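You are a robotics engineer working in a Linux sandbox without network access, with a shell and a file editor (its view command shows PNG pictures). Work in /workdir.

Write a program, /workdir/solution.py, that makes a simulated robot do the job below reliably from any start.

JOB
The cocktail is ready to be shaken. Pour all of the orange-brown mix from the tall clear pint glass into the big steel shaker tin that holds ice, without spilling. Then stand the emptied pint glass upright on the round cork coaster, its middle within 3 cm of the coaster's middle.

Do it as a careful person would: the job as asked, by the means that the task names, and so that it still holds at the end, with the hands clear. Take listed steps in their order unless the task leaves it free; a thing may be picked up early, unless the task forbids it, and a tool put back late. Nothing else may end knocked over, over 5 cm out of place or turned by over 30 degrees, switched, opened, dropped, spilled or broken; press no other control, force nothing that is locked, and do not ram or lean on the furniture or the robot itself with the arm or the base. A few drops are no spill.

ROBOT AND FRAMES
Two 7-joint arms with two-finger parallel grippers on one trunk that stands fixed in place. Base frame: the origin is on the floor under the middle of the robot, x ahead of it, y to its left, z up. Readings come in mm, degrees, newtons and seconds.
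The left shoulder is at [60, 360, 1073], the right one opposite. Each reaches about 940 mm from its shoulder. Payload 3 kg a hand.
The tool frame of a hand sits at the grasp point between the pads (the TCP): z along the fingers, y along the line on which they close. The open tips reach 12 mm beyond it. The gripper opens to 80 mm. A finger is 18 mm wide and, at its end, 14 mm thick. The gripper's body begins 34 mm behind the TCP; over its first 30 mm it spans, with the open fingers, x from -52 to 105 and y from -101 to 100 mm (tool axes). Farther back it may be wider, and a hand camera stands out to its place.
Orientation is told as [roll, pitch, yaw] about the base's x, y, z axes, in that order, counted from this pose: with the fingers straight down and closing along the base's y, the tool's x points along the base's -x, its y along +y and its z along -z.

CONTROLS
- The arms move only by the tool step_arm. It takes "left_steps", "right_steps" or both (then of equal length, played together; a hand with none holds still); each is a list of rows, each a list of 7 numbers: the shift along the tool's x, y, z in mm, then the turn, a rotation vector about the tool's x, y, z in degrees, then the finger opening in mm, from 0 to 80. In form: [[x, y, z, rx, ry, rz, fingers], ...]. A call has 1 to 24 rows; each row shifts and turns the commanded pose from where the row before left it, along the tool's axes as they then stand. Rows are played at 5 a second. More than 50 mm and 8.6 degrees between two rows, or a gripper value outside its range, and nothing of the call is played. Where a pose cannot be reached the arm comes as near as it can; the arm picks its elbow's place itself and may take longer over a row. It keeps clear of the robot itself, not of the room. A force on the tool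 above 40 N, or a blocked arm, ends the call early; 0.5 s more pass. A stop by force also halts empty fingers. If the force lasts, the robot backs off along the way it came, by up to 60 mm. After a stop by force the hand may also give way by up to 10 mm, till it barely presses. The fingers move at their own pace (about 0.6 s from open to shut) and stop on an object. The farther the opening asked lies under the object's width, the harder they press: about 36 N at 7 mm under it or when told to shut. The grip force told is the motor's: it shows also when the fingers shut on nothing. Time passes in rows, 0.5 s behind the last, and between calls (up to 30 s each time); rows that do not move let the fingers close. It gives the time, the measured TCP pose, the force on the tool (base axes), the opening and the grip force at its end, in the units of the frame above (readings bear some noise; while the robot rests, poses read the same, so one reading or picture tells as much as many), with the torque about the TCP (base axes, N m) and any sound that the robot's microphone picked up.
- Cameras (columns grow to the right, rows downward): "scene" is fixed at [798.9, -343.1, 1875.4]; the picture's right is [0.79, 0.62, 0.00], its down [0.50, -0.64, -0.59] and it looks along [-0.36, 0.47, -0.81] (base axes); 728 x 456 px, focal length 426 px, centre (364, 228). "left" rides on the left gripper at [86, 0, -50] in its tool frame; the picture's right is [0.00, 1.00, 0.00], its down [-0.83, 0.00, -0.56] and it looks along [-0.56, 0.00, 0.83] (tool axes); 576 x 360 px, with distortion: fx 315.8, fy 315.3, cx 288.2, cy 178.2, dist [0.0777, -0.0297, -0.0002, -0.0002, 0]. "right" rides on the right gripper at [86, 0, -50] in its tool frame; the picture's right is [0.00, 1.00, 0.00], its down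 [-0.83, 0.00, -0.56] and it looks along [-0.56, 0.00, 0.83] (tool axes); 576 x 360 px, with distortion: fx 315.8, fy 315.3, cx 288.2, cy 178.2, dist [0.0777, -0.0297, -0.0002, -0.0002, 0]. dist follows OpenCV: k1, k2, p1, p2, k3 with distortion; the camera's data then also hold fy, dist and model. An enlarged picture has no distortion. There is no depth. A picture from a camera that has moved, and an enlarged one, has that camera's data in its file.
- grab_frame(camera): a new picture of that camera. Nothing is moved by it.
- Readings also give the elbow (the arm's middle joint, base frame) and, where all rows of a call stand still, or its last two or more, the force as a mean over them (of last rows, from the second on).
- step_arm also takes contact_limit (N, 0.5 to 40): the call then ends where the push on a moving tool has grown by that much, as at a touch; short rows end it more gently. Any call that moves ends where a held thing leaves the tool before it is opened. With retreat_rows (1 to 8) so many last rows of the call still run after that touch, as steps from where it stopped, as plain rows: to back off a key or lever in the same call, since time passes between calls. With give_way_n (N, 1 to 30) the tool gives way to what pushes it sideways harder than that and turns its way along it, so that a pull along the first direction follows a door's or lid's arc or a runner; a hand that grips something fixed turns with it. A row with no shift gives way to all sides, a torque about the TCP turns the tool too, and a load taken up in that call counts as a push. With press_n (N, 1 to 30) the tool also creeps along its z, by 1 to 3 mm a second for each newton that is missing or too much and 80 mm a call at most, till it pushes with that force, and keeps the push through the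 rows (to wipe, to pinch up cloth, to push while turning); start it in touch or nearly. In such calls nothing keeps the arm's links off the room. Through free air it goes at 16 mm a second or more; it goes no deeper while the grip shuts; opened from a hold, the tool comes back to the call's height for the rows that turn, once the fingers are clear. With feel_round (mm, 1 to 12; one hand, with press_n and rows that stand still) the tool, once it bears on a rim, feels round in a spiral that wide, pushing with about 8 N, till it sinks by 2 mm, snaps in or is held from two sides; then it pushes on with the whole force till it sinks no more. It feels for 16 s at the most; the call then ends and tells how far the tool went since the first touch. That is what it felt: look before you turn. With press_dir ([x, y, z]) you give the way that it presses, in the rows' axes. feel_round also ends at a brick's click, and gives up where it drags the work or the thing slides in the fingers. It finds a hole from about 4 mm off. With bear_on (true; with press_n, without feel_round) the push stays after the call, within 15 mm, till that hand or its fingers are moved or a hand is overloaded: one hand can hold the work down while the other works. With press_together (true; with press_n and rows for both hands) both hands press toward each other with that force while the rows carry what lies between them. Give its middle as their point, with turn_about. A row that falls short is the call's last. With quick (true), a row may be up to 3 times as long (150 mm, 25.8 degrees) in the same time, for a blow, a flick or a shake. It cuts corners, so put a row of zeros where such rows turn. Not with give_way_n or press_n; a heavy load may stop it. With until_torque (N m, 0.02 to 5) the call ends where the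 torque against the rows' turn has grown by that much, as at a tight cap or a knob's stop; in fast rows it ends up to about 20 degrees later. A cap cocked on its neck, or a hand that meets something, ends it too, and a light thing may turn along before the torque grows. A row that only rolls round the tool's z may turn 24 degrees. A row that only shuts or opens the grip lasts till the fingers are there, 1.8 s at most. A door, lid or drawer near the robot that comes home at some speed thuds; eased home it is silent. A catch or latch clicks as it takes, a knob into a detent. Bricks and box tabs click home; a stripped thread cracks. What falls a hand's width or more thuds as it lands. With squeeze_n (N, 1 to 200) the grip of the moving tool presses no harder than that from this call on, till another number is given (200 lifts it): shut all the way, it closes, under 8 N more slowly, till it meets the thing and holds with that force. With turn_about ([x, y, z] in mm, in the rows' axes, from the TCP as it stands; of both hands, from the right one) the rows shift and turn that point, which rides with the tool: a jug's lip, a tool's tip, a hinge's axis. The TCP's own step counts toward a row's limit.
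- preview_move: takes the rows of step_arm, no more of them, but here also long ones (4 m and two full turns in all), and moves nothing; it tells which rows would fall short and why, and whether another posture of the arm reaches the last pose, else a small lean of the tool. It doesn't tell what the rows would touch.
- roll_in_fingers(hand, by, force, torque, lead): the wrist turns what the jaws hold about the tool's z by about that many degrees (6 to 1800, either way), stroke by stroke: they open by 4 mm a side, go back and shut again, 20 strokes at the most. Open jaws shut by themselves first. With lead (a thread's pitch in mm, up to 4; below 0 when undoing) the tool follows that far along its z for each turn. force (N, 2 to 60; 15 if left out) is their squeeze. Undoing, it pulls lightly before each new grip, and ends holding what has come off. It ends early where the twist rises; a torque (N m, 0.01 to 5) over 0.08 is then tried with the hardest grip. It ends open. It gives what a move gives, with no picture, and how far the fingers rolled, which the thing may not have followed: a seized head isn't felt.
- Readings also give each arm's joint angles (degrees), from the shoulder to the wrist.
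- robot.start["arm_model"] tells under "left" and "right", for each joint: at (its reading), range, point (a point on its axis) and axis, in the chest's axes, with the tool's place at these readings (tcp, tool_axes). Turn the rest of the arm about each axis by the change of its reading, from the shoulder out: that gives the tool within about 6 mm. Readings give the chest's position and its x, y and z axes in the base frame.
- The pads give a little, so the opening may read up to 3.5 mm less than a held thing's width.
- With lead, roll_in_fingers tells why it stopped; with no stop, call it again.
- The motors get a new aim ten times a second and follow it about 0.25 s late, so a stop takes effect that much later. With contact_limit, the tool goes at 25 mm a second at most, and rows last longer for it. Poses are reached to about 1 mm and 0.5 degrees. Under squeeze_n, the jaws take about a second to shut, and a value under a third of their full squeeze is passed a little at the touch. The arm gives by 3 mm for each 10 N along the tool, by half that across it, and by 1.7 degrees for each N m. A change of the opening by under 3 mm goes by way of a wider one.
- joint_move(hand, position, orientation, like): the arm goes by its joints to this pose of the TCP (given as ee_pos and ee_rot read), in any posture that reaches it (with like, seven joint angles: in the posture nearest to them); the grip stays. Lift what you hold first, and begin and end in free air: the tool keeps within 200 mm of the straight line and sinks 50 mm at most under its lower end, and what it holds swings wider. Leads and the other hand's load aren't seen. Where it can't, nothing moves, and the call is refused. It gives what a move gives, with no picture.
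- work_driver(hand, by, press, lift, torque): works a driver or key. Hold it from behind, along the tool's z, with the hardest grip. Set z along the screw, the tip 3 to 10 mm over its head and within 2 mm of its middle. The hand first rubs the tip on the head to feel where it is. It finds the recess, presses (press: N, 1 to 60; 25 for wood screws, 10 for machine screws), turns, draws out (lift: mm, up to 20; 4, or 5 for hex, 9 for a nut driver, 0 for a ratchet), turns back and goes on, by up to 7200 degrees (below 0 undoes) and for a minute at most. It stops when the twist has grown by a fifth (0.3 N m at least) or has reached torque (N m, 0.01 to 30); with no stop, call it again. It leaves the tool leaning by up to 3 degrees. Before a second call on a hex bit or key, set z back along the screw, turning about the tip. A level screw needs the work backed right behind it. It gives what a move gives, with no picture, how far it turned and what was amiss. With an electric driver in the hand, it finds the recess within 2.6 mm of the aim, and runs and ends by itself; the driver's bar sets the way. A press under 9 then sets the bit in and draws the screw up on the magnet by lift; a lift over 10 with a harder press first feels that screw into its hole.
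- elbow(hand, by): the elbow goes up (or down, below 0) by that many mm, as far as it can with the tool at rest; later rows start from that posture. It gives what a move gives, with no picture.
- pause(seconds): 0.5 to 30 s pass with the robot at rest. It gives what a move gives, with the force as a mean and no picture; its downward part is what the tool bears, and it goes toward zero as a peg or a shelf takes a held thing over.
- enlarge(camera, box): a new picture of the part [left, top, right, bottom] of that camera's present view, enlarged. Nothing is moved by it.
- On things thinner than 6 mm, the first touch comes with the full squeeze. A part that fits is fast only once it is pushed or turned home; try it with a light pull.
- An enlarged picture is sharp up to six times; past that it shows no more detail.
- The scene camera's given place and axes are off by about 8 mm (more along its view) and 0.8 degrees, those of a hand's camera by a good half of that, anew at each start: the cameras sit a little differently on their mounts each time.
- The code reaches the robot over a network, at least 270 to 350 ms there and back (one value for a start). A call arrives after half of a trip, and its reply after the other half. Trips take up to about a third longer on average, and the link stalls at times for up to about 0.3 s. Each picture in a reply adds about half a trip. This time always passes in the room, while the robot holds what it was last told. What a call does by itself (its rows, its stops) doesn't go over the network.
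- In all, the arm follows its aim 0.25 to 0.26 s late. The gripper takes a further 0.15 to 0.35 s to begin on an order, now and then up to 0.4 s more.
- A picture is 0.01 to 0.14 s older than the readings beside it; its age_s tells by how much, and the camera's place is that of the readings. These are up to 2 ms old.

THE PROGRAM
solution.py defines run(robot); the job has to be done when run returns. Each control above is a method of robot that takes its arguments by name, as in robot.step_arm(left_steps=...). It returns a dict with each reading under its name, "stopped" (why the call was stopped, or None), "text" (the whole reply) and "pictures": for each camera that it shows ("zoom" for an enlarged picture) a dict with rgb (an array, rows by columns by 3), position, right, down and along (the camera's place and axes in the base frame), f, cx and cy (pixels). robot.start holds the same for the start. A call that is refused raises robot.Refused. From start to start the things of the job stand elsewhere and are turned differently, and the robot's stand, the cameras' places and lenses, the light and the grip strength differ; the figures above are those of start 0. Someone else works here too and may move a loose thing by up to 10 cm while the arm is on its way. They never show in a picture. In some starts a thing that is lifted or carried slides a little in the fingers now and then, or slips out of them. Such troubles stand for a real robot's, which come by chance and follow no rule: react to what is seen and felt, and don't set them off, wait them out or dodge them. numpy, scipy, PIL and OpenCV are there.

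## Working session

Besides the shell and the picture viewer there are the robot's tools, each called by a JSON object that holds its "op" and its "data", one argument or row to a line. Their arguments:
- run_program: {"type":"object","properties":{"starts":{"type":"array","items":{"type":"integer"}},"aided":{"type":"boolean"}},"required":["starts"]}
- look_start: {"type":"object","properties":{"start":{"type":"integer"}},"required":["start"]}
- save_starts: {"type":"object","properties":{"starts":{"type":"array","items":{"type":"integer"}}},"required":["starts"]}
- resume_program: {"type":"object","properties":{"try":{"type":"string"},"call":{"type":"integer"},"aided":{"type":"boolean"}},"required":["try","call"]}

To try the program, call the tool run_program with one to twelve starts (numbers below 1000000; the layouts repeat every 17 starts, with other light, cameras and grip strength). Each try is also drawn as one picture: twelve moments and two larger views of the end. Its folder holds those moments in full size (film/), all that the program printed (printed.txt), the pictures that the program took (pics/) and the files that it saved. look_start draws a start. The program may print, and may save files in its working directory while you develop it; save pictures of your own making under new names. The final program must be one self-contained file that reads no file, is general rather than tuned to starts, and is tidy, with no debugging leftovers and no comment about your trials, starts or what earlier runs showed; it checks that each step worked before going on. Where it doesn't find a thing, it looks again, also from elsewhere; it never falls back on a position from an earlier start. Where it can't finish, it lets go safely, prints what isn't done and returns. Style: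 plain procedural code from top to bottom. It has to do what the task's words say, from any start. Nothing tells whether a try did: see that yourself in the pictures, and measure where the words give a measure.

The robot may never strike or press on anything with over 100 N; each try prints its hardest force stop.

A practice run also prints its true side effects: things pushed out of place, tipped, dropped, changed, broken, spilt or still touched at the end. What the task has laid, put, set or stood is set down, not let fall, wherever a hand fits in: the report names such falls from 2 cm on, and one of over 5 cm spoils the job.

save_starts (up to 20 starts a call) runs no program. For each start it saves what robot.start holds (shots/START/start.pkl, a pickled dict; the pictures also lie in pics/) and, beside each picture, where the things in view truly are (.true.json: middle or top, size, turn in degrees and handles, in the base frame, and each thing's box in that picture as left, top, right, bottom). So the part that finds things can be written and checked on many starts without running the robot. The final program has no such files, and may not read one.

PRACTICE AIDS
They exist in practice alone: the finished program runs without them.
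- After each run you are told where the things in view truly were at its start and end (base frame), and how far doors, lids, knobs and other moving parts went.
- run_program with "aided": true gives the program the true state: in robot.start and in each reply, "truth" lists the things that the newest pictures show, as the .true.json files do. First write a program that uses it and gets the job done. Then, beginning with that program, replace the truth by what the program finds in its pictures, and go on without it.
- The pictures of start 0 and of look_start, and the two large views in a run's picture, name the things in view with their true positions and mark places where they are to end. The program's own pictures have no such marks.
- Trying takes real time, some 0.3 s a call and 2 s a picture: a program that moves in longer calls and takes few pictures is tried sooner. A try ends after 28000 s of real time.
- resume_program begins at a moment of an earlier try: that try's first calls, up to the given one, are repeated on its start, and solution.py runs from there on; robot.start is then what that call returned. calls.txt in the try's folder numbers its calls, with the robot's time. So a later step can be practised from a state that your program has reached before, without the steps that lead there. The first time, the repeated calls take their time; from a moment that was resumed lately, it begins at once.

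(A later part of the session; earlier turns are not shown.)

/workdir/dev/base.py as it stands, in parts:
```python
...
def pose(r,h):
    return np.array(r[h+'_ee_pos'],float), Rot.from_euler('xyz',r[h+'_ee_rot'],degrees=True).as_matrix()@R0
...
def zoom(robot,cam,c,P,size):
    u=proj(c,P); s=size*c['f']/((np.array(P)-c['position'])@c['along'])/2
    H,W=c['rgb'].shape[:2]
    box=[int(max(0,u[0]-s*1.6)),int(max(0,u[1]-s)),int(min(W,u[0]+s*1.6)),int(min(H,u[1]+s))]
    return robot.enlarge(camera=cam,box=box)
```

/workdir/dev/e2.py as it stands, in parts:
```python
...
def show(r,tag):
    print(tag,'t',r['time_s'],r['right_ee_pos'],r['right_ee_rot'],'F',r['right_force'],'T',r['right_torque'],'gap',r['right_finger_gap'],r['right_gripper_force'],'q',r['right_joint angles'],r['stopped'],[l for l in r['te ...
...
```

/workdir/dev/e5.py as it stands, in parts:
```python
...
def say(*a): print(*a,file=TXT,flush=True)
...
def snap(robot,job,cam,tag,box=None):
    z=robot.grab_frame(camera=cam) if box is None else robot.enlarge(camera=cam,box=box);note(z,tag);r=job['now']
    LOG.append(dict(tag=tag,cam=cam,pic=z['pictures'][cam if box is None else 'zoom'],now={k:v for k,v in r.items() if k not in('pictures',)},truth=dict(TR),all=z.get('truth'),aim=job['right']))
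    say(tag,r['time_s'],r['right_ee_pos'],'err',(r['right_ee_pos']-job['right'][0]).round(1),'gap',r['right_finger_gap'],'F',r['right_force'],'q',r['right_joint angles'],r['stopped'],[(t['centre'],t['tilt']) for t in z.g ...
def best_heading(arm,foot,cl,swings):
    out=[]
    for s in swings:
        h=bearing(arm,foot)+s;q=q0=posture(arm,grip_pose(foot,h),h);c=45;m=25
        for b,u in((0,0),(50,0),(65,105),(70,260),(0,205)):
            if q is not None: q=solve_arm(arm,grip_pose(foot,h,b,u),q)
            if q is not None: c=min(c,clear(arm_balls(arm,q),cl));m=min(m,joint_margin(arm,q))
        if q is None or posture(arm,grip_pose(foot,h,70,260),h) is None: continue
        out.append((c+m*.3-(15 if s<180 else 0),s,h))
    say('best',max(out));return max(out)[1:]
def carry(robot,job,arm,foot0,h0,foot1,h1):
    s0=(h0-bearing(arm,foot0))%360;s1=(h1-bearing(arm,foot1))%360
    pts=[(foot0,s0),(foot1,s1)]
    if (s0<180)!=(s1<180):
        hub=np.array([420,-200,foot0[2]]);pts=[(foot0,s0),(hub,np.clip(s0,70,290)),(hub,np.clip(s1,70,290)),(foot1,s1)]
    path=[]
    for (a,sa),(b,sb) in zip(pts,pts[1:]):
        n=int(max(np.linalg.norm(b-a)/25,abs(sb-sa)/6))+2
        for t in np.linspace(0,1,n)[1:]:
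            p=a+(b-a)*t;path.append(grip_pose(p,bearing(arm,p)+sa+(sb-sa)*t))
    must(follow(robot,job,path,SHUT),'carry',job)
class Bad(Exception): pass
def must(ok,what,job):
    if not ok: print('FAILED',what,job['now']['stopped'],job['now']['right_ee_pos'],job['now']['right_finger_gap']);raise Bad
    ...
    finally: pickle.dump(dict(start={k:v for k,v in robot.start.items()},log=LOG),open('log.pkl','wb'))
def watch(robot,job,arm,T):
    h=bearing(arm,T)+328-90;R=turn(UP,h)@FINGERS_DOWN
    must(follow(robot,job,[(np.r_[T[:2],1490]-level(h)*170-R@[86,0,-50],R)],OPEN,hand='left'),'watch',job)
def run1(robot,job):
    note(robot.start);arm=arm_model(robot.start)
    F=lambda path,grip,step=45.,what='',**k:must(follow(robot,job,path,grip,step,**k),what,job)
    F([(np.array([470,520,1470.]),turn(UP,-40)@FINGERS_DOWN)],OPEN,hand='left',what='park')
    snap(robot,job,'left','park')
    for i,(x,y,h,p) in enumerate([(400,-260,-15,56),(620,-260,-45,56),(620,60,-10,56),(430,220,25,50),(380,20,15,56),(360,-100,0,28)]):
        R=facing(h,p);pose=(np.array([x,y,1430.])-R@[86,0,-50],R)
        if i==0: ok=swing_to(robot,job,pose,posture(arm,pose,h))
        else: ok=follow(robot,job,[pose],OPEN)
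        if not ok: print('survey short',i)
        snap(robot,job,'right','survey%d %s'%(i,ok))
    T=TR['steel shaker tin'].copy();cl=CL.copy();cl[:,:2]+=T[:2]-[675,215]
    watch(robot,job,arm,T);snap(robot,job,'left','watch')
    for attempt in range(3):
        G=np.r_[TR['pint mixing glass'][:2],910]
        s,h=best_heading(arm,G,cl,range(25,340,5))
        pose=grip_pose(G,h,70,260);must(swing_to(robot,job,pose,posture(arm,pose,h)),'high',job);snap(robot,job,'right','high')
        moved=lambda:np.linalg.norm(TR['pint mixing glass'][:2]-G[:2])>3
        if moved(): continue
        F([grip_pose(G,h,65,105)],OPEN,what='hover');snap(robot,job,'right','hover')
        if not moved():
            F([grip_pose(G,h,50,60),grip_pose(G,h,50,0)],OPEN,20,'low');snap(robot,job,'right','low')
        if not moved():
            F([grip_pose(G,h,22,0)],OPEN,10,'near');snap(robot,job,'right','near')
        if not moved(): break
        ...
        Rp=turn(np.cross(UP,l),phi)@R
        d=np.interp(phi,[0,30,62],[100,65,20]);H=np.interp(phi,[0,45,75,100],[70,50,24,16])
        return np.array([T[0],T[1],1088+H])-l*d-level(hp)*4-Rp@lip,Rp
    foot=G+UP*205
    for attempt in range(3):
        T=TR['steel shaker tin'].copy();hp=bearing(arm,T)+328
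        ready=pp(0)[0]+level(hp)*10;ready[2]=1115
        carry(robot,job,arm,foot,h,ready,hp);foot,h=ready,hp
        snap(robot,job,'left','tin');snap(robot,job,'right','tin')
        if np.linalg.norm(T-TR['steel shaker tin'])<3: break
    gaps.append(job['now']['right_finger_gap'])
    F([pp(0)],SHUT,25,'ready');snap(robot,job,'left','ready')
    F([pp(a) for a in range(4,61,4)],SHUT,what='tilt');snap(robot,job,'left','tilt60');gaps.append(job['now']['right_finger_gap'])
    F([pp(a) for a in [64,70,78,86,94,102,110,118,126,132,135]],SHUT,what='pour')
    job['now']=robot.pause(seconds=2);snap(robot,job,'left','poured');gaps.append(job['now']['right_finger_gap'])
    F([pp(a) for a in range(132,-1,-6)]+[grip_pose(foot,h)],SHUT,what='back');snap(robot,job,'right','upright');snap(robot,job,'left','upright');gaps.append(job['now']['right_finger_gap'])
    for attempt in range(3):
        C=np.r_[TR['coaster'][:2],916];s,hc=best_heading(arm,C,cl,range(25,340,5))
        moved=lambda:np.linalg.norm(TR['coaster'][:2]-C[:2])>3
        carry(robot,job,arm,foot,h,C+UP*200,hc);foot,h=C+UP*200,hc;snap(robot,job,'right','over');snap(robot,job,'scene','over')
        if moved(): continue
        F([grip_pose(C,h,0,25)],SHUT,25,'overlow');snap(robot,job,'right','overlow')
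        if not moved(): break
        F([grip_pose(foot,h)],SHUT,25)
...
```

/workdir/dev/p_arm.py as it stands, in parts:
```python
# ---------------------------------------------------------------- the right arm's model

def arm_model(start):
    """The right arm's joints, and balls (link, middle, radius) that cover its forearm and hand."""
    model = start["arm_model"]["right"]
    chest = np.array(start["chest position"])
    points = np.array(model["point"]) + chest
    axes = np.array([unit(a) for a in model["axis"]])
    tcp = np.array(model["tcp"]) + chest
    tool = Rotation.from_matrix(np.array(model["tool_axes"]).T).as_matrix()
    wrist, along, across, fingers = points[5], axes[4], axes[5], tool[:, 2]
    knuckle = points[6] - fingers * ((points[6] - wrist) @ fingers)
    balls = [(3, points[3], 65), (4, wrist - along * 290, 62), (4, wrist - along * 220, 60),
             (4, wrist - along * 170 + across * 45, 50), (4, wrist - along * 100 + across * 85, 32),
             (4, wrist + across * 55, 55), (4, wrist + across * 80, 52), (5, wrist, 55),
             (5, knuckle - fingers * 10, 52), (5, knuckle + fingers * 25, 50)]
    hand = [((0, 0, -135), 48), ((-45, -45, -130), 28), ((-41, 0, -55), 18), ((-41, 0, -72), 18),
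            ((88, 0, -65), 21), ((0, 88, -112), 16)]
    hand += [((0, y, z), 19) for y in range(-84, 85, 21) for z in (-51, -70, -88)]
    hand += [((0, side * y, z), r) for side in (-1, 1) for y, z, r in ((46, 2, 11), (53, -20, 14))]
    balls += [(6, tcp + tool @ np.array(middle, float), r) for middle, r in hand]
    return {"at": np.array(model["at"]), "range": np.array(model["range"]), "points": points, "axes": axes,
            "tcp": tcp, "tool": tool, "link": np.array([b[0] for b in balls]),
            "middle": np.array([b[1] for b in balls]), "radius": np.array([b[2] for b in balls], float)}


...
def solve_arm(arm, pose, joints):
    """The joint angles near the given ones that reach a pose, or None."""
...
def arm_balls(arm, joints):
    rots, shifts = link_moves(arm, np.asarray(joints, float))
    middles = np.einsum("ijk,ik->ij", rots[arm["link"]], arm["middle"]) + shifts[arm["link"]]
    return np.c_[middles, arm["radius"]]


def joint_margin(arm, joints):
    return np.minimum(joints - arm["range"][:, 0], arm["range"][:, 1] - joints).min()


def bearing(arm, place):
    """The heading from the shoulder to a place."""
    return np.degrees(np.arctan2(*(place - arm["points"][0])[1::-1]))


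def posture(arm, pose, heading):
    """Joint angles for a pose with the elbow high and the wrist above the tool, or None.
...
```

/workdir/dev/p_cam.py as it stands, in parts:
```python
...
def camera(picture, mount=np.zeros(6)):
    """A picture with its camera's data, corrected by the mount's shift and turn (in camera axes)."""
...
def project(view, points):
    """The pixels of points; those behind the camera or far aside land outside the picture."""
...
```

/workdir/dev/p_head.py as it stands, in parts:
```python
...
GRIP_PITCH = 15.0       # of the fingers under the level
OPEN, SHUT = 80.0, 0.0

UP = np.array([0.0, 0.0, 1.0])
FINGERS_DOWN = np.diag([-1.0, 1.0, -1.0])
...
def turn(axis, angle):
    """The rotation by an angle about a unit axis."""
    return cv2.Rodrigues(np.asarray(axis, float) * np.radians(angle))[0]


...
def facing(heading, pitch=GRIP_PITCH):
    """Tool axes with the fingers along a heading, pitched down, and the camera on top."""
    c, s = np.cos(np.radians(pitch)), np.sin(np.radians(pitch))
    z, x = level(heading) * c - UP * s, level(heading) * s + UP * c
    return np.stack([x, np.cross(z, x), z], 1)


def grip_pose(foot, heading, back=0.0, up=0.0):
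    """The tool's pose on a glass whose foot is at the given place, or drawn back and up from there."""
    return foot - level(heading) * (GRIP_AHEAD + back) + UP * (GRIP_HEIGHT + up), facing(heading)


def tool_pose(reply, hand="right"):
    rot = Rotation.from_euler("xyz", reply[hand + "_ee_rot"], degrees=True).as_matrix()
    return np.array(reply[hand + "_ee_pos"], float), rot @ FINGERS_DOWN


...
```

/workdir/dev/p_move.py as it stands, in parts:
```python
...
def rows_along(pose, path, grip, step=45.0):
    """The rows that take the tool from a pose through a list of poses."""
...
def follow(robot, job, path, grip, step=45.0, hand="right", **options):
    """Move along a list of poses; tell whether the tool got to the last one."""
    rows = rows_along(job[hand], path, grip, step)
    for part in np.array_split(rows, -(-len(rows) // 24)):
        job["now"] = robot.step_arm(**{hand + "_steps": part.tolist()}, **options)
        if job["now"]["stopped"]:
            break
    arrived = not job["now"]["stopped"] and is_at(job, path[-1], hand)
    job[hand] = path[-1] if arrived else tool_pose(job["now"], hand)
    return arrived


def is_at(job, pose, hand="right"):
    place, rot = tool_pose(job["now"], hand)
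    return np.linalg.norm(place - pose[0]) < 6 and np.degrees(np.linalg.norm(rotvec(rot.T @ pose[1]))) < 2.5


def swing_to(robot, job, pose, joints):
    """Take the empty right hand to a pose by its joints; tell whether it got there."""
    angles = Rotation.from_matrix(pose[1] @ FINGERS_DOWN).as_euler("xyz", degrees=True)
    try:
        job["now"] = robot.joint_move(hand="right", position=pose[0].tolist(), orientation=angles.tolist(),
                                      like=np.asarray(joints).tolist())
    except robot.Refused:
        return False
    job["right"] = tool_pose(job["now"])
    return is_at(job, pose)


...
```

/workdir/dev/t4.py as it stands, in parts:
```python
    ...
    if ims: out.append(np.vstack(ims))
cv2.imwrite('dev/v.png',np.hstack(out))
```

```bash
cd /workdir; python3 - <<'E'
s=open('dev/p_arm.py').read()
s=s.replace('''def arm_model(start):
    """The right arm's joints''','''def arm_model(start, hand):
    """An arm's joints''').replace('start["arm_model"]["right"]','start["arm_model"][hand]').replace("the right arm's model","the arms' model")
s=s.replace("    hand = [((0, 0, -135)","    gripper = [((0, 0, -135)").replace("    hand += [","    gripper += [").replace("for middle, r in hand]","for middle, r in gripper]").replace("            ((88, 0, -65), 21)","               ((88, 0, -65), 21)")
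open('dev/p_arm.py','w').write(s)
s=open('dev/p_move.py').read()
s=s.replace('''def swing_to(robot, job, pose, joints):
    """Take the empty right hand''','''def swing_to(robot, job, pose, joints, hand="right"):
    """Take an empty hand''').replace('joint_move(hand="right"','joint_move(hand=hand').replace('''    job["right"] = tool_pose(job["now"])
    return is_at(job, pose)''','''    job[hand] = tool_pose(job["now"], hand)
    return is_at(job, pose, hand)''').replace("< 6 and","< 12 and").replace("< 2.5","< 3.5")
s=s.replace("rows = rows_along(job[hand], path, grip, step)\n","rows = rows_along(job[hand], path, grip, step) + [[0, 0, 0, 0, 0, 0, grip]]\n")
open('dev/p_move.py','w').write(s)
s=open('dev/e5.py').read()
s=s.replace("arm=arm_model(robot.start)","arm=arm_model(robot.start,'right')")
s=s.replace("""    F([(np.array([470,520,1470.]),turn(UP,-40)@FINGERS_DOWN)],OPEN,hand='left',what='park')
    snap(robot,job,'left','park')""","""    R=facing(-48,15);pose=(np.array([450,450,1560.])-R@[86,0,-50],R)
    must(swing_to(robot,job,pose,posture(arm_model(robot.start,'left'),pose,-48),'left'),'park',job)
    snap(robot,job,'left','park')""")
s=s.replace("    watch(robot,job,arm,T);snap(robot,job,'left','watch')\n","    snap(robot,job,'left','watch')\n")
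s=s.replace("snap(robot,job,'left','tin');","snap(robot,job,'left','tin');snap(robot,job,'left','tinzoom',zoom(LOG[-1]['pic'],foot+UP*147));")
s=s.replace("snap(robot,job,'left','upright');","snap(robot,job,'left','upright');snap(robot,job,'left','upzoom',zoom(LOG[-1]['pic'],foot+UP*147));")
s=s.replace("def watch(","""def zoom(pic,p):
    u,v=project(camera(pic),p);u=np.clip(u,96,480);v=np.clip(v+20,60,300);return [int(u-96),int(v-60),int(u+96),int(v+60)]
def watch(""")
open('dev/e5.py','w').write(s)
E
cat > dev/t5.py <<'E'
for f in ('head','arm','move'): exec(open(f'dev/p_{f}.py').read())
import pickle
np.set_printoptions(linewidth=200,suppress=True,precision=1)
for s in (3,4,11,15):
    D=pickle.load(open(f'runs/006_start{s}/log.pkl','rb'));arm=arm_model(D['start'],'left')
    R=facing(-48,15);pose=(np.array([450,450,1560.])-R@[86,0,-50],R);q=posture(arm,pose,-48);print(pose[0],q,joint_margin(arm,q),arm_balls(arm,q)[[0,7]])
E
python3 dev/t5.py;cat dev/p_head.py dev/p_arm.py dev/p_move.py dev/p_cam.py dev/e5.py > solution.py
```

```text
Traceback (most recent call last):
  File "/workdir/dev/t5.py", line 6, in <module>
    R=facing(-48,15);pose=(np.array([450,450,1560.])-R@[86,0,-50],R);q=posture(arm,pose,-48);print(pose[0],q,joint_margin(arm,q),arm_balls(arm,q)[[0,7]])
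                                                                                                             ~~~~~~~~~~~~^^^^^^^
  File "<string>", line 68, in joint_margin
TypeError: unsupported operand type(s) for -: 'NoneType' and 'float'
```

{"op": "run_program", "data": {
  "starts": [3],
  "aided": true
}}

```text
start 3: the program ran to its end; ended at 1 s after 3 calls; force stops 0; side effects: none; picture: runs/007_start3/film.png
truly, at the start (base frame, mm): pint mixing glass middle [660.0, 104.0, 983.0], turned -63.0 degrees; steel shaker tin middle [675.0, 265.0, 999.0], turned 90.0 degrees; coaster middle [607.0, -216.0, 913.0], turned -109.0 degrees; bottle cap middle [430.0, 478.0, 1163.0], turned 68.0 degrees; bottle cap middle [530.0, 528.0, 1206.0], turned 60.0 degrees
truly, at the end (base frame, mm): pint mixing glass middle [660.0, 104.0, 983.0], turned -63.0 degrees; steel shaker tin middle [675.0, 265.0, 999.0], turned 90.0 degrees; coaster middle [607.0, -216.0, 913.0], turned -109.0 degrees; bottle cap middle [430.0, 478.0, 1163.0], turned 68.0 degrees; bottle cap middle [530.0, 528.0, 1206.0], turned 60.0 degrees
FAILED park None [386.5, -137.6, 1436.3] 80.2
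```

```bash
cd /workdir; cat > dev/t5.py <<'E'
for f in ('head','arm','move'): exec(open(f'dev/p_{f}.py').read())
import pickle
np.set_printoptions(linewidth=200,suppress=True,precision=1)
D=pickle.load(open(f'runs/006_start3/log.pkl','rb'));arm=arm_model(D['start'],'left')
print(arm['points'][0],arm['at'],arm['range'].T)
rng=np.random.default_rng(0)
for cam,h,p in (((450,450,1560),-48,15),((450,450,1520),-48,15),((470,450,1520),-55,18),((500,450,1520),-60,18),((480,430,1500),-55,18)):
    R=facing(h,p);pose=(np.array(cam)-R@[86,0,-50],R);q=posture(arm,pose,h);print(cam,h,p,pose[0],q)
    sols=[solve_arm(arm,pose,rng.uniform(*arm['range'].T)) for _ in range(60)];sols=[q for q in sols if q is not None]
    sols.sort(key=lambda q:-joint_margin(arm,q))
    for q in sols[:4]: print('    ',q,round(joint_margin(arm,q)),arm_balls(arm,q)[[0,7],:3].ravel())
E
python3 dev/t5.py
```

```text
[  60.1  360.1 1073. ] [ 21.9 -20.6   6.3  85.5   2.4 115.   28.8] [[-164.  -99. -164.    6. -164.  -33. -209.]
 [ 164.   99.  164.  174.  164.  179.  119.]]
(450, 450, 1560) -48 15 [ 467.4  430.7 1464. ] None
     [-43.4 -34.2   3.  117.4  76.6  90.5  96.8] 22 [ -16.5  282.  1380.7  266.8  522.7 1507.5]
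     [-118.   -55.1   34.4  118.6  116.9  136.3  101.5] 17 [ 204.5  187.3 1309.5  266.4  524.9 1500.6]
     [-120.6  -56.7   34.8  118.9  119.7  138.4  102.7] 16 [ 216.1  188.8 1303.1  266.3  525.7 1498.6]
     [  78.8   46.5 -149.5  117.4  103.3  123.6   96.8] 15 [ 136.3  191.3 1342.   266.7  522.7 1507.5]
(450, 450, 1520) -48 15 [ 467.4  430.7 1424. ] None
     [-88.1 -44.   26.8 123.3  95.1 114.7  90.9] 28 [  91.6  192.5 1351.5  267.9  520.6 1476.2]
     [-61.3 -37.5  13.5 123.4  83.5  98.6  91.1] 28 [  15.2  238.1 1372.6  267.8  520.6 1475.9]
     [-59.2 -37.2  12.4 123.5  82.7  97.4  91.2] 28 [  10.2  242.1 1373.4  267.7  520.5 1475.6]
     [-93.3 -46.   28.9 123.4  97.9 118.3  91.3] 28 [ 110.   185.8 1344.6  267.8  520.7 1475.6]
(470, 450, 1520) -55 18 [ 482.   432.8 1422.8] None
     [-95.3 -39.4  33.1 116.3  94.1 121.5  88.1] 31 [ 118.5  217.7 1361.   297.5  542.9 1489.4]
     [-101.5  -42.2   35.5  116.4   97.8  125.8   88.6] 30 [ 139.6  210.3 1352.1  297.4  543.  1488.8]
     [-65.2 -31.   17.4 116.4  81.2 105.   88.7] 30 [  42.5  263.1 1384.3  297.2  543.2 1488.6]
     [-55.8 -29.9  11.6 116.6  77.9 100.8  89.4] 30 [  24.8  278.6 1387.2  297.   543.3 1487.6]
(500, 450, 1520) -60 18 [ 510.5  431.8 1422.8] None
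     [-90.5 -30.6  36.2 110.1  89.9 116.9  86.6] 32 [ 109.6  257.1 1378.9  336.6  557.1 1491.6]
     [-76.6 -26.5  28.3 110.3  84.3 110.2  86.9] 32 [  80.5  277.4 1388.2  336.4  556.9 1491.2]
     [-74.2 -25.9  26.8 110.2  83.4 109.2  87. ] 32 [  76.3  281.1 1389.4  336.5  557.1 1491.1]
     [-46.  -22.3   7.5 110.7  74.8  99.   88.6] 30 [  36.9  320.7 1396.3  336.1  557.8 1488.7]
(480, 430, 1500) -55 18 [ 492.   412.8 1402.8] None
     [  76.7   47.5 -142.3  120.4  101.6  127.    88.2] 22 [ 152.6  188.  1334.6  307.5  522.9 1469.4]
     [  52.5   64.9 -138.7  123.   127.2  148.3   98.9] 20 [ 261.5  187.  1263.1  305.2  527.7 1453.6]
     [-133.2  -70.1   41.5  124.3  137.9  153.2  105.4] 14 [ 289.   196.5 1238.9  305.3  530.9 1444.3]
     [  99.2   37.4 -151.3  120.    89.1  111.3   86.8] 13 [  77.6  221.2 1368.   307.7  522.3 1471.2]
```

```bash
cd /workdir; cat > dev/t5.py <<'E'
for f in ('head','arm','move'): exec(open(f'dev/p_{f}.py').read())
import pickle,json
np.set_printoptions(linewidth=200,suppress=True,precision=0)
D=pickle.load(open(f'runs/006_start3/log.pkl','rb'));L=arm_model(D['start'],'left');arm=arm_model(D['start'],'right')
R=facing(-60,18);pose=(np.array([500,470,1550.])-R@[86,0,-50],R);q=solve_arm(L,pose,[-40,-20,5,110,75,95,90]);print(pose[0],q,joint_margin(L,q));LB=arm_balls(L,q)
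for G in ((399,75),(365,20),(450,100),(520,50),(660,104),(400,170),(606,47)):
    G=np.r_[G,910.];o=[]
    for s in range(200,341,20):
        h=bearing(arm,G)+s;q=posture(arm,grip_pose(G,h,70,260),h)
        if q is None: o.append(np.nan);continue
        B=arm_balls(arm,q);o.append((np.linalg.norm(B[:,None,:3]-LB[:,:3],axis=-1)-B[:,None,3]-LB[:,3]).min())
    print(G,np.array(o))
E
python3 dev/t5.py
```

```text
[ 510.  452. 1453.] [-41. -19.   2. 104.  73. 100.  92.] 27.113494754225
[399.  75. 910.] [ nan  nan  79.  62.  79. 143. 230. 275.]
[365.  20. 910.] [ nan  nan  72.  81. 105. 183. 254. 304.]
[450. 100. 910.] [ nan  nan  nan  85.  95. 133. 215. 279.]
[520.  50. 910.] [ nan  nan  nan 168. 174. 187. 253. 341.]
[660. 104. 910.] [ nan  nan  nan  nan 144. 215. 274. 320.]
[400. 170. 910.] [ nan  nan  nan  19.  34.  85. 174. 219.]
[606.  47. 910.] [ nan  nan  nan  nan 191. 246. 287. 364.]
```

```bash
cd /workdir; python3 - <<'E'
s=open('dev/e5.py').read()
s=s.replace("R=facing(-48,15);pose=(np.array([450,450,1560.])-R@[86,0,-50],R)","R=facing(-60,18);pose=(np.array([500,470,1550.])-R@[86,0,-50],R)").replace("posture(arm_model(robot.start,'left'),pose,-48)","[-41,-19,2,104,73,100,92]")
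open('dev/e5.py','w').write(s)
E
cat dev/p_head.py dev/p_arm.py dev/p_move.py dev/p_cam.py dev/e5.py > solution.py
```

```text
(no output)
```

{"op": "run_program", "data": {
  "starts": [3],
  "aided": true
}}

```text
start 3: the program ran to its end; ended at 1 s after 3 calls; force stops 0; side effects: none; picture: runs/008_start3/film.png
truly, at the start (base frame, mm): pint mixing glass middle [660.0, 104.0, 983.0], turned -63.0 degrees; steel shaker tin middle [675.0, 265.0, 999.0], turned 90.0 degrees; coaster middle [607.0, -216.0, 913.0], turned -109.0 degrees; bottle cap middle [430.0, 478.0, 1163.0], turned 68.0 degrees; bottle cap middle [530.0, 528.0, 1206.0], turned 60.0 degrees
truly, at the end (base frame, mm): pint mixing glass middle [660.0, 104.0, 983.0], turned -63.0 degrees; steel shaker tin middle [675.0, 265.0, 999.0], turned 90.0 degrees; coaster middle [607.0, -216.0, 913.0], turned -109.0 degrees; bottle cap middle [430.0, 478.0, 1163.0], turned 68.0 degrees; bottle cap middle [530.0, 528.0, 1206.0], turned 60.0 degrees
FAILED park None [386.5, -137.6, 1436.3] 80.2
```

```bash
cd /workdir; cat runs/008_start3/calls.txt runs/008_start3/printed.txt; grep -n "def swing_to" -A12 solution.py; grep -n "'park'" -B1 solution.py
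```

```text
1 0.5 s grab_frame
2 1.0 s grab_frame
FAILED park None [386.5, -137.6, 1436.3] 80.2
187:def swing_to(robot, job, pose, joints, hand="right"):
188-    """Take an empty hand to a pose by its joints; tell whether it got there."""
189-    angles = Rotation.from_matrix(pose[1] @ FINGERS_DOWN).as_euler("xyz", degrees=True)
190-    try:
191-        job["now"] = robot.joint_move(hand=hand, position=pose[0].tolist(), orientation=angles.tolist(),
192-                                      like=np.asarray(joints).tolist())
193-    except robot.Refused:
194-        return False
195-    job[hand] = tool_pose(job["now"], hand)
196-    return is_at(job, pose, hand)
197-
198-
199-def set_fingers(robot, job, grip):
373-    R=facing(-60,18);pose=(np.array([500,470,1550.])-R@[86,0,-50],R)
374:    must(swing_to(robot,job,pose,[-41,-19,2,104,73,100,92],'left'),'park',job)
375:    snap(robot,job,'left','park')
```

```bash
cd /workdir; cat > dev/e6.py <<'E'
def run(robot):
    job={'now':robot.start,'right':tool_pose(robot.start),'left':tool_pose(robot.start,'left')}
    R=facing(-60,18);pose=(np.array([500,470,1550.])-R@[86,0,-50],R)
    angles = Rotation.from_matrix(pose[1] @ FINGERS_DOWN).as_euler("xyz", degrees=True)
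    try: r=robot.joint_move(hand='left', position=pose[0].tolist(), orientation=angles.tolist(),like=[-41,-19,2,104,73,100,92]);print('ok')
    except robot.Refused as e: print(e)
    path=[(np.array([450,420,1450.]),facing(210,90)),(np.array([500,450,1450.]),facing(270,60)),pose]
    for p in path:
        print(follow(robot,job,[p],OPEN,hand='left'),job['now']['left_ee_pos'],job['now']['left_joint angles'],job['now']['time_s'])
    robot.grab_frame(camera='left')
E
cat dev/p_head.py dev/p_arm.py dev/p_move.py dev/e6.py > solution.py
```

```text
(no output)
```

{"op": "run_program", "data": {
  "starts": [3],
  "aided": true
}}

```text
start 3: the program ran to its end; ended at 8 s after 5 calls; force stops 0; side effects: none; picture: runs/009_start3/film.png
truly, at the start (base frame, mm): pint mixing glass middle [660.0, 104.0, 983.0], turned -63.0 degrees; steel shaker tin middle [675.0, 265.0, 999.0], turned 90.0 degrees; coaster middle [607.0, -216.0, 913.0], turned -109.0 degrees; bottle cap middle [430.0, 478.0, 1163.0], turned 68.0 degrees; bottle cap middle [530.0, 528.0, 1206.0], turned 60.0 degrees
truly, at the end (base frame, mm): pint mixing glass middle [660.0, 104.0, 983.0], turned -63.0 degrees; steel shaker tin middle [675.0, 265.0, 999.0], turned 90.0 degrees; coaster middle [607.0, -216.0, 913.0], turned -109.0 degrees; bottle cap middle [530.0, 528.0, 1206.0], turned 60.0 degrees; bottle cap middle [430.0, 478.0, 1163.0], turned 68.0 degrees; bottle cap middle [415.0, 588.0, 1136.0], turned 75.0 degrees; bottle cap middle [540.0, 650.0, 1116.0], turned 70.0 degrees; red bitter bottle middle [530.0, 528.0, 1061.0], turned 60.0 degrees
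it found no way there; nothing moved
True [448.2, 420.6, 1451.2] [7.7, -13.5, -12.3, 74.0, -3.3, 119.0, 24.2] 2.6
True [500.0, 450.2, 1450.8] [-4.4, 2.7, -24.5, 59.8, 35.3, 127.9, 81.0] 5.2
True [509.9, 452.4, 1452.5] [-7.1, -21.1, -23.0, 104.5, 63.7, 91.1, 95.0] 7.7
```

```bash
cd /workdir; python3 - <<'E'
s=open('dev/p_move.py').read()
a=s.index('def swing_to(');b=s.index('def set_fingers')
s=s[:a]+'''def way_to(arm, pose, goal):
    """Poses from one upright pose of the hand to another that never point the fingers straight outward.

    The hand can swing through pointing at the shoulder only close to the robot, so it does that at a hub.
    """
    def stage(place, rot):
        heading = np.degrees(np.arctan2(rot[1, 1], rot[0, 1])) + 90
        pitch = np.degrees(np.arctan2(-rot[2, 2], rot[2, 0]))
        return np.r_[place, (heading - bearing(arm, place)) % 360, pitch]

    stages = [stage(*pose), stage(*goal)]
    if (stages[0][3] < 180) != (stages[1][3] < 180):
        hub = arm["points"][0][:2] + HUB
        stages[1:1] = [np.r_[hub, z, np.clip(swing, 70, 290), pitch] for _, _, z, swing, pitch in stages]
    path = []
    for a, b in zip(stages, stages[1:]):
        count = int(max(np.linalg.norm((b - a)[:3]) / 30, np.abs(b - a)[3:].max() / 6)) + 1
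        path += [(s[:3], facing(bearing(arm, s[:3]) + s[3], s[4])) for s in np.linspace(a, b, count + 1)[1:]]
    return path


'''+s[b:]
open('dev/p_move.py','w').write(s)
s=open('dev/p_head.py').read()
s=s.replace("OPEN, SHUT = 80.0, 0.0\n","OPEN, SHUT = 80.0, 0.0\nHUB = np.array([360.0, 160.0])      # from the shoulder: where the hand has room to swing right round\n")
open('dev/p_head.py','w').write(s)
s=open('dev/e5.py').read()
s=s.replace("must(swing_to(robot,job,pose,[-41,-19,2,104,73,100,92],'left'),'park',job)","F([(np.array([450,420,1450.]),facing(210,90)),(np.array([500,450,1450.]),facing(270,60)),pose],OPEN,hand='left',what='park')")
s=s.replace("""        if i==0: ok=swing_to(robot,job,pose,posture(arm,pose,h))
        else: ok=follow(robot,job,[pose],OPEN)
""","""        ok=follow(robot,job,way_to(arm,job['right'],pose) if i==0 else [pose],OPEN)
""")
s=s.replace("must(swing_to(robot,job,pose,posture(arm,pose,h)),'high',job)","F(way_to(arm,job['right'],pose),OPEN,what='high')")
a=s.index('def carry(');b=s.index('class Bad')
s=s[:a]+'''def carry(robot,job,arm,foot0,h0,foot1,h1):
    must(follow(robot,job,way_to(arm,job['right'],grip_pose(foot1,h1)),SHUT),'carry',job)
'''+s[b:]
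s=s.replace("say('best',max(out));","say('best',max(out),posture(arm,grip_pose(foot,max(out)[2]),max(out)[2]).round());")
open('dev/e5.py','w').write(s)
E
cat dev/p_head.py dev/p_arm.py dev/p_move.py dev/p_cam.py dev/e5.py > solution.py
```

```text
(no output)
```

{"op": "run_program", "data": {
  "starts": [3],
  "aided": true
}}

```text
start 3: the program ran to its end; ended at 135 s after 67 calls; force stops 0; side effects: none; picture: runs/010_start3/film.png
truly, at the start (base frame, mm): pint mixing glass middle [660.0, 104.0, 983.0], turned -63.0 degrees; steel shaker tin middle [675.0, 265.0, 999.0], turned 90.0 degrees; coaster middle [607.0, -216.0, 913.0], turned -109.0 degrees; bottle cap middle [430.0, 478.0, 1163.0], turned 68.0 degrees; bottle cap middle [530.0, 528.0, 1206.0], turned 60.0 degrees
truly, at the end (base frame, mm): pint mixing glass middle [612.0, -227.0, 989.0], turned -60.0 degrees; steel shaker tin middle [675.0, 265.0, 999.0], turned 90.0 degrees; coaster middle [607.0, -216.0, 913.0], turned -109.0 degrees; bottle cap middle [530.0, 528.0, 1206.0], turned 60.0 degrees; bottle cap middle [430.0, 478.0, 1163.0], turned 68.0 degrees; coil cocktail strainer middle [601.0, -387.0, 917.0], turned -89.0 degrees; bottle cap middle [415.0, 588.0, 1136.0], turned 75.0 degrees; syrup shot glass middle [481.0, -161.0, 943.0], turned 62.0 degrees; small rocks glass middle [438.0, -295.0, 949.0], turned 120.0 degrees; bottle cap middle [540.0, 650.0, 1116.0], turned 70.0 degrees; small rocks glass middle [434.0, -106.0, 949.0], turned 102.0 degrees; bar spoon middle [775.0, -480.0, 914.0], turned -89.0 degrees; tongs middle [666.0, -544.0, 925.0], turned 90.0 degrees; bottle cap middle [640.0, 565.0, 1061.0], turned 65.0 degrees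; red bitter bottle middle [530.0, 528.0, 1061.0], turned 60.0 degrees; ice cube middle [489.0, -522.0, 925.0], turned 53.0 degrees
gaps [72.8, 72.8, 72.0, 70.4, 70.4, 70.3, 70.3, 67.7]
```

```bash
cd /workdir; cut -c1-200 runs/010_start3/log.txt
```

```text
park 5.1 [386.5, -137.6, 1436.2] err [ 0.   0.  -0.1] gap 80.2 F [-0.2, 0.2, -0.7] q [14.6, -15.4, 14.3, 78.6, 4.2, 116.3, 30.2] None [([660.0, 104.0, 983.0], 0)]
survey0 True 14.3 [358.0, -247.7, 1340.7] err [-0.1  1.1  0.2] gap 80.2 F [-0.2, -0.6, 0.4] q [42.8, -54.2, -3.2, 132.4, -30.6, 81.8, -125.4] None [([660.0, 104.0, 983.0], 0)]
survey1 True 17.0 [589.8, -226.1, 1341.4] err [0.4 3.3 0.9] gap 80.2 F [-0.6, -0.2, 0.2] q [32.1, -9.4, -6.4, 96.8, -33.3, 81.4, -107.6] None [([660.0, 104.0, 983.0], 0)]
survey2 True 20.1 [578.3, 67.1, 1341.3] err [ 1.  -0.4  0.8] gap 80.2 F [0.0, 0.5, 0.8] q [41.9, 11.9, 6.2, 72.2, -30.4, 77.8, -120.6] None [([660.0, 104.0, 983.0], 0)]
survey3 True 23.0 [400.0, 205.9, 1336.9] err [0.6 0.2 0.5] gap 80.2 F [0.1, -0.7, -0.3] q [48.7, 1.8, 16.1, 89.9, -29.4, 59.1, -131.8] None [([660.0, 104.0, 983.0], 0)]
survey4 True 25.7 [339.7, 8.1, 1341.9] err [ 1.6 -0.7  1.4] gap 80.2 F [0.0, 0.7, 0.3] q [51.8, -30.2, 6.8, 118.5, -20.9, 67.2, -132.9] None [([660.0, 104.0, 983.0], 0)]
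survey5 True 28.1 [365.4, -101.1, 1332.4] err [ 1.6 -1.1  1.8] gap 80.2 F [0.3, 0.5, -0.8] q [37.7, -50.1, 11.3, 142.5, -46.3, 49.2, -112.1] None [([660.0, 104.0, 983.0], 0)]
watch 28.1 [365.4, -101.1, 1332.4] err [ 1.6 -1.1  1.8] gap 80.2 F [0.3, 0.5, -0.8] q [37.7, -50.1, 11.3, 142.5, -46.3, 49.2, -112.1] None [([660.0, 104.0, 983.0], 0)]
best (37.5, 80, np.float64(117.71462162254707)) [ 30.  54. -14.  67.  84.  93.  58.]
high 45.3 [698.0, 34.5, 1234.5] err [ 0.8  1.3 -1.5] gap 80.2 F [-0.7, 0.1, -0.3] q [8.8, 48.8, 15.2, 43.5, 63.1, 97.9, 86.3] None [([660.0, 104.0, 983.0], 0)]
hover 47.6 [696.4, 38.4, 1080.8] err [ 1.5  0.8 -0.2] gap 80.2 F [-0.1, -0.1, -0.8] q [8.0, 49.1, 14.7, 62.1, 62.1, 90.3, 69.0] None [([660.0, 104.0, 983.0], 0)]
low 50.4 [687.8, 51.1, 975.4] err [-0.1  0.2 -0.6] gap 80.2 F [0.6, -0.1, 0.0] q [9.3, 55.6, 14.7, 65.0, 61.4, 85.4, 60.9] None [([660.0, 104.0, 983.0], 0)]
near 52.5 [675.0, 75.9, 976.8] err [0.1 0.2 0.8] gap 80.2 F [0.3, -0.2, -0.3] q [10.9, 54.5, 15.5, 67.0, 62.1, 82.9, 60.9] None [([660.0, 104.0, 983.0], 0)]
in 54.8 [664.6, 95.1, 976.0] err [-0.1 -0.   0. ] gap 80.2 F [-0.2, 0.5, 1.0] q [12.3, 54.0, 16.2, 68.2, 62.7, 80.8, 60.8] None [([660.0, 104.0, 983.0], 0)]
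lifted 59.3 [665.6, 95.2, 996.3] err [0.9 0.1 0.3] gap 72.8 F [-0.5, -0.2, -4.3] q [12.1, 52.3, 16.4, 68.2, 62.6, 81.3, 62.3] None [([661.0, 104.0, 1004.0], 0)]
up 62.4 [665.3, 95.4, 1178.7] err [ 0.6  0.3 -2.3] gap 72.0 F [0.0, -0.4, -4.8] q [10.9, 43.2, 18.6, 60.6, 62.4, 87.2, 78.3] None [([660.0, 106.0, 1188.0], 0)]
tin 78.8 [697.8, 121.9, 1179.2] err [ 3.  -0.3 -1.8] gap 70.4 F [-0.1, 0.0, -4.4] q [14.7, 26.1, 29.0, 89.0, -109.9, 31.8, -72.5] None [([713.0, 125.0, 1199.0], 8)]
tinzoom 78.8 [697.8, 121.9, 1179.2] err [ 3.  -0.3 -1.8] gap 70.4 F [-0.1, 0.0, -4.4] q [14.7, 26.1, 29.0, 89.0, -109.9, 31.8, -72.5] None [([713.0, 125.0, 1199.0], 8)]
tin 78.8 [697.8, 121.9, 1179.2] err [ 3.  -0.3 -1.8] gap 70.4 F [-0.1, 0.0, -4.4] q [14.7, 26.1, 29.0, 89.0, -109.9, 31.8, -72.5] None [([713.0, 125.0, 1199.0], 8)]
ready 82.3 [695.3, 121.4, 1076.7] err [ 0.5 -0.8 -0.3] gap 70.4 F [0.1, -0.6, -5.0] q [15.3, 32.1, 29.0, 93.1, -124.5, 36.8, -58.1] None [([711.0, 125.0, 1096.0], 8)]
tilt60 86.8 [689.8, 149.3, 1121.3] err [ 1.7 -0.9 -0.9] gap 70.4 F [0.1, 0.5, -5.3] q [28.8, 32.4, 21.6, 87.9, -114.7, 54.0, -121.4] None [([701.0, 170.0, 1131.0], 60)]
poured 93.4 [676.0, 215.5, 1192.0] err [ 3.8 -1.  -0. ] gap 70.3 F [-0.4, 0.8, -3.7] q [41.3, 37.1, 13.5, 77.0, -125.9, 62.1, -190.1] None [([688.0, 232.0, 1178.0], 134)]
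upright 101.0 [696.4, 119.1, 1179.8] err [ 1.6 -3.1 -1.2] gap 70.3 F [-0.4, 0.6, -3.7] q [14.0, 25.6, 29.5, 89.7, -110.4, 31.7, -72.4] None [([712.0, 123.0, 1200.0], 8)]
upright 101.0 [696.4, 119.1, 1179.8] err [ 1.6 -3.1 -1.2] gap 70.3 F [-0.4, 0.6, -3.7] q [14.0, 25.6, 29.5, 89.7, -110.4, 31.7, -72.4] None [([712.0, 123.0, 1200.0], 8)]
upzoom 101.0 [696.4, 119.1, 1179.8] err [ 1.6 -3.1 -1.2] gap 70.3 F [-0.4, 0.6, -3.7] q [14.0, 25.6, 29.5, 89.7, -110.4, 31.7, -72.4] None [([712.0, 123.0, 1199.0], 8)]
best (37.5, 115, np.float64(129.74150009352297)) [  8.  42. -15.  84.  56. 118.  36.]
over 117.6 [613.9, -225.6, 1178.3] err [ 0.5 -1.9 -3.7] gap 67.7 F [0.7, -0.5, -4.0] q [-8.6, 29.4, 4.6, 77.3, 55.8, 124.1, 57.1] None [([600.0, -210.0, 1209.0], 16)]
over 117.6 [613.9, -225.6, 1178.3] err [ 0.5 -1.9 -3.7] gap 67.7 F [0.7, -0.5, -4.0] q [-8.6, 29.4, 4.6, 77.3, 55.8, 124.1, 57.1] None [([600.0, -210.0, 1209.0], 16)]
overlow 121.0 [614.1, -224.1, 1004.8] err [ 0.7 -0.4 -2.2] gap 67.7 F [-0.6, -0.2, -4.1] q [-6.6, 38.7, 3.7, 85.5, 48.8, 112.7, 41.9] None [([601.0, -208.0, 1036.0], 16)]
set 125.0 [613.9, -225.1, 964.0] err [0. 0. 0.] gap 67.7 F [0.4, -0.6, -3.5] q [-6.4, 42.2, 3.6, 85.5, 47.7, 110.4, 39.1] stopped in row 13 (right hand): the force on the tool changed by as much as wa
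back 129.1 [646.5, -263.8, 963.0] err [ 0.6 -0.3 -1. ] gap 80.1 F [0.4, 0.2, -0.5] q [-9.2, 49.5, 3.2, 72.9, 46.6, 116.0, 41.4] None [([612.0, -227.0, 989.0], 0)]
check 131.7 [654.3, -275.4, 1087.8] err [-0.6 -1.7  0.8] gap 80.1 F [-0.5, 0.4, 0.2] q [-11.9, 43.9, 5.1, 65.6, 50.2, 125.2, 52.0] None [([612.0, -227.0, 989.0], 0)]
end 134.0 [655.9, -275.3, 1244.6] err [ 1.  -1.6  2.6] gap 80.1 F [0.1, 0.8, 0.6] q [-14.8, 45.5, 10.4, 44.7, 61.2, 135.4, 74.6] None [([612.0, -227.0, 989.0], 0)]
```

```bash
cd /workdir; cat > dev/show.py <<'E'
import pickle,sys,cv2,numpy as np
# show.py run[,run] tag[,tag] cols width
ims=[]
w=int(sys.argv[4]);h=w*5//8
for r in sys.argv[1].split(','):
    D=pickle.load(open(f'runs/{r}/log.pkl','rb'))
    for l in D['log']:
        if sys.argv[2]=='all' or any(t==l['tag'].split()[0] or t==l['tag'].split()[0]+':'+l['cam'] for t in sys.argv[2].split(',')):
            im=cv2.resize(l['pic']['rgb'][...,::-1],(w,h),interpolation=cv2.INTER_AREA).copy()
            cv2.putText(im,r[4:]+' '+l['tag']+' '+l['cam'],(5,16),0,0.5,(0,255,0),1);ims.append(im)
c=int(sys.argv[3])
while len(ims)%c: ims.append(ims[0]*0)
cv2.imwrite('dev/v.png',np.vstack([np.hstack(ims[i:i+c]) for i in range(0,len(ims),c)]))
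E
python3 dev/show.py 010_start3 park,tin,tinzoom,ready,tilt60,poured,upzoom,over,overlow,set,check,end 3 576
```

```text
(no output)
```

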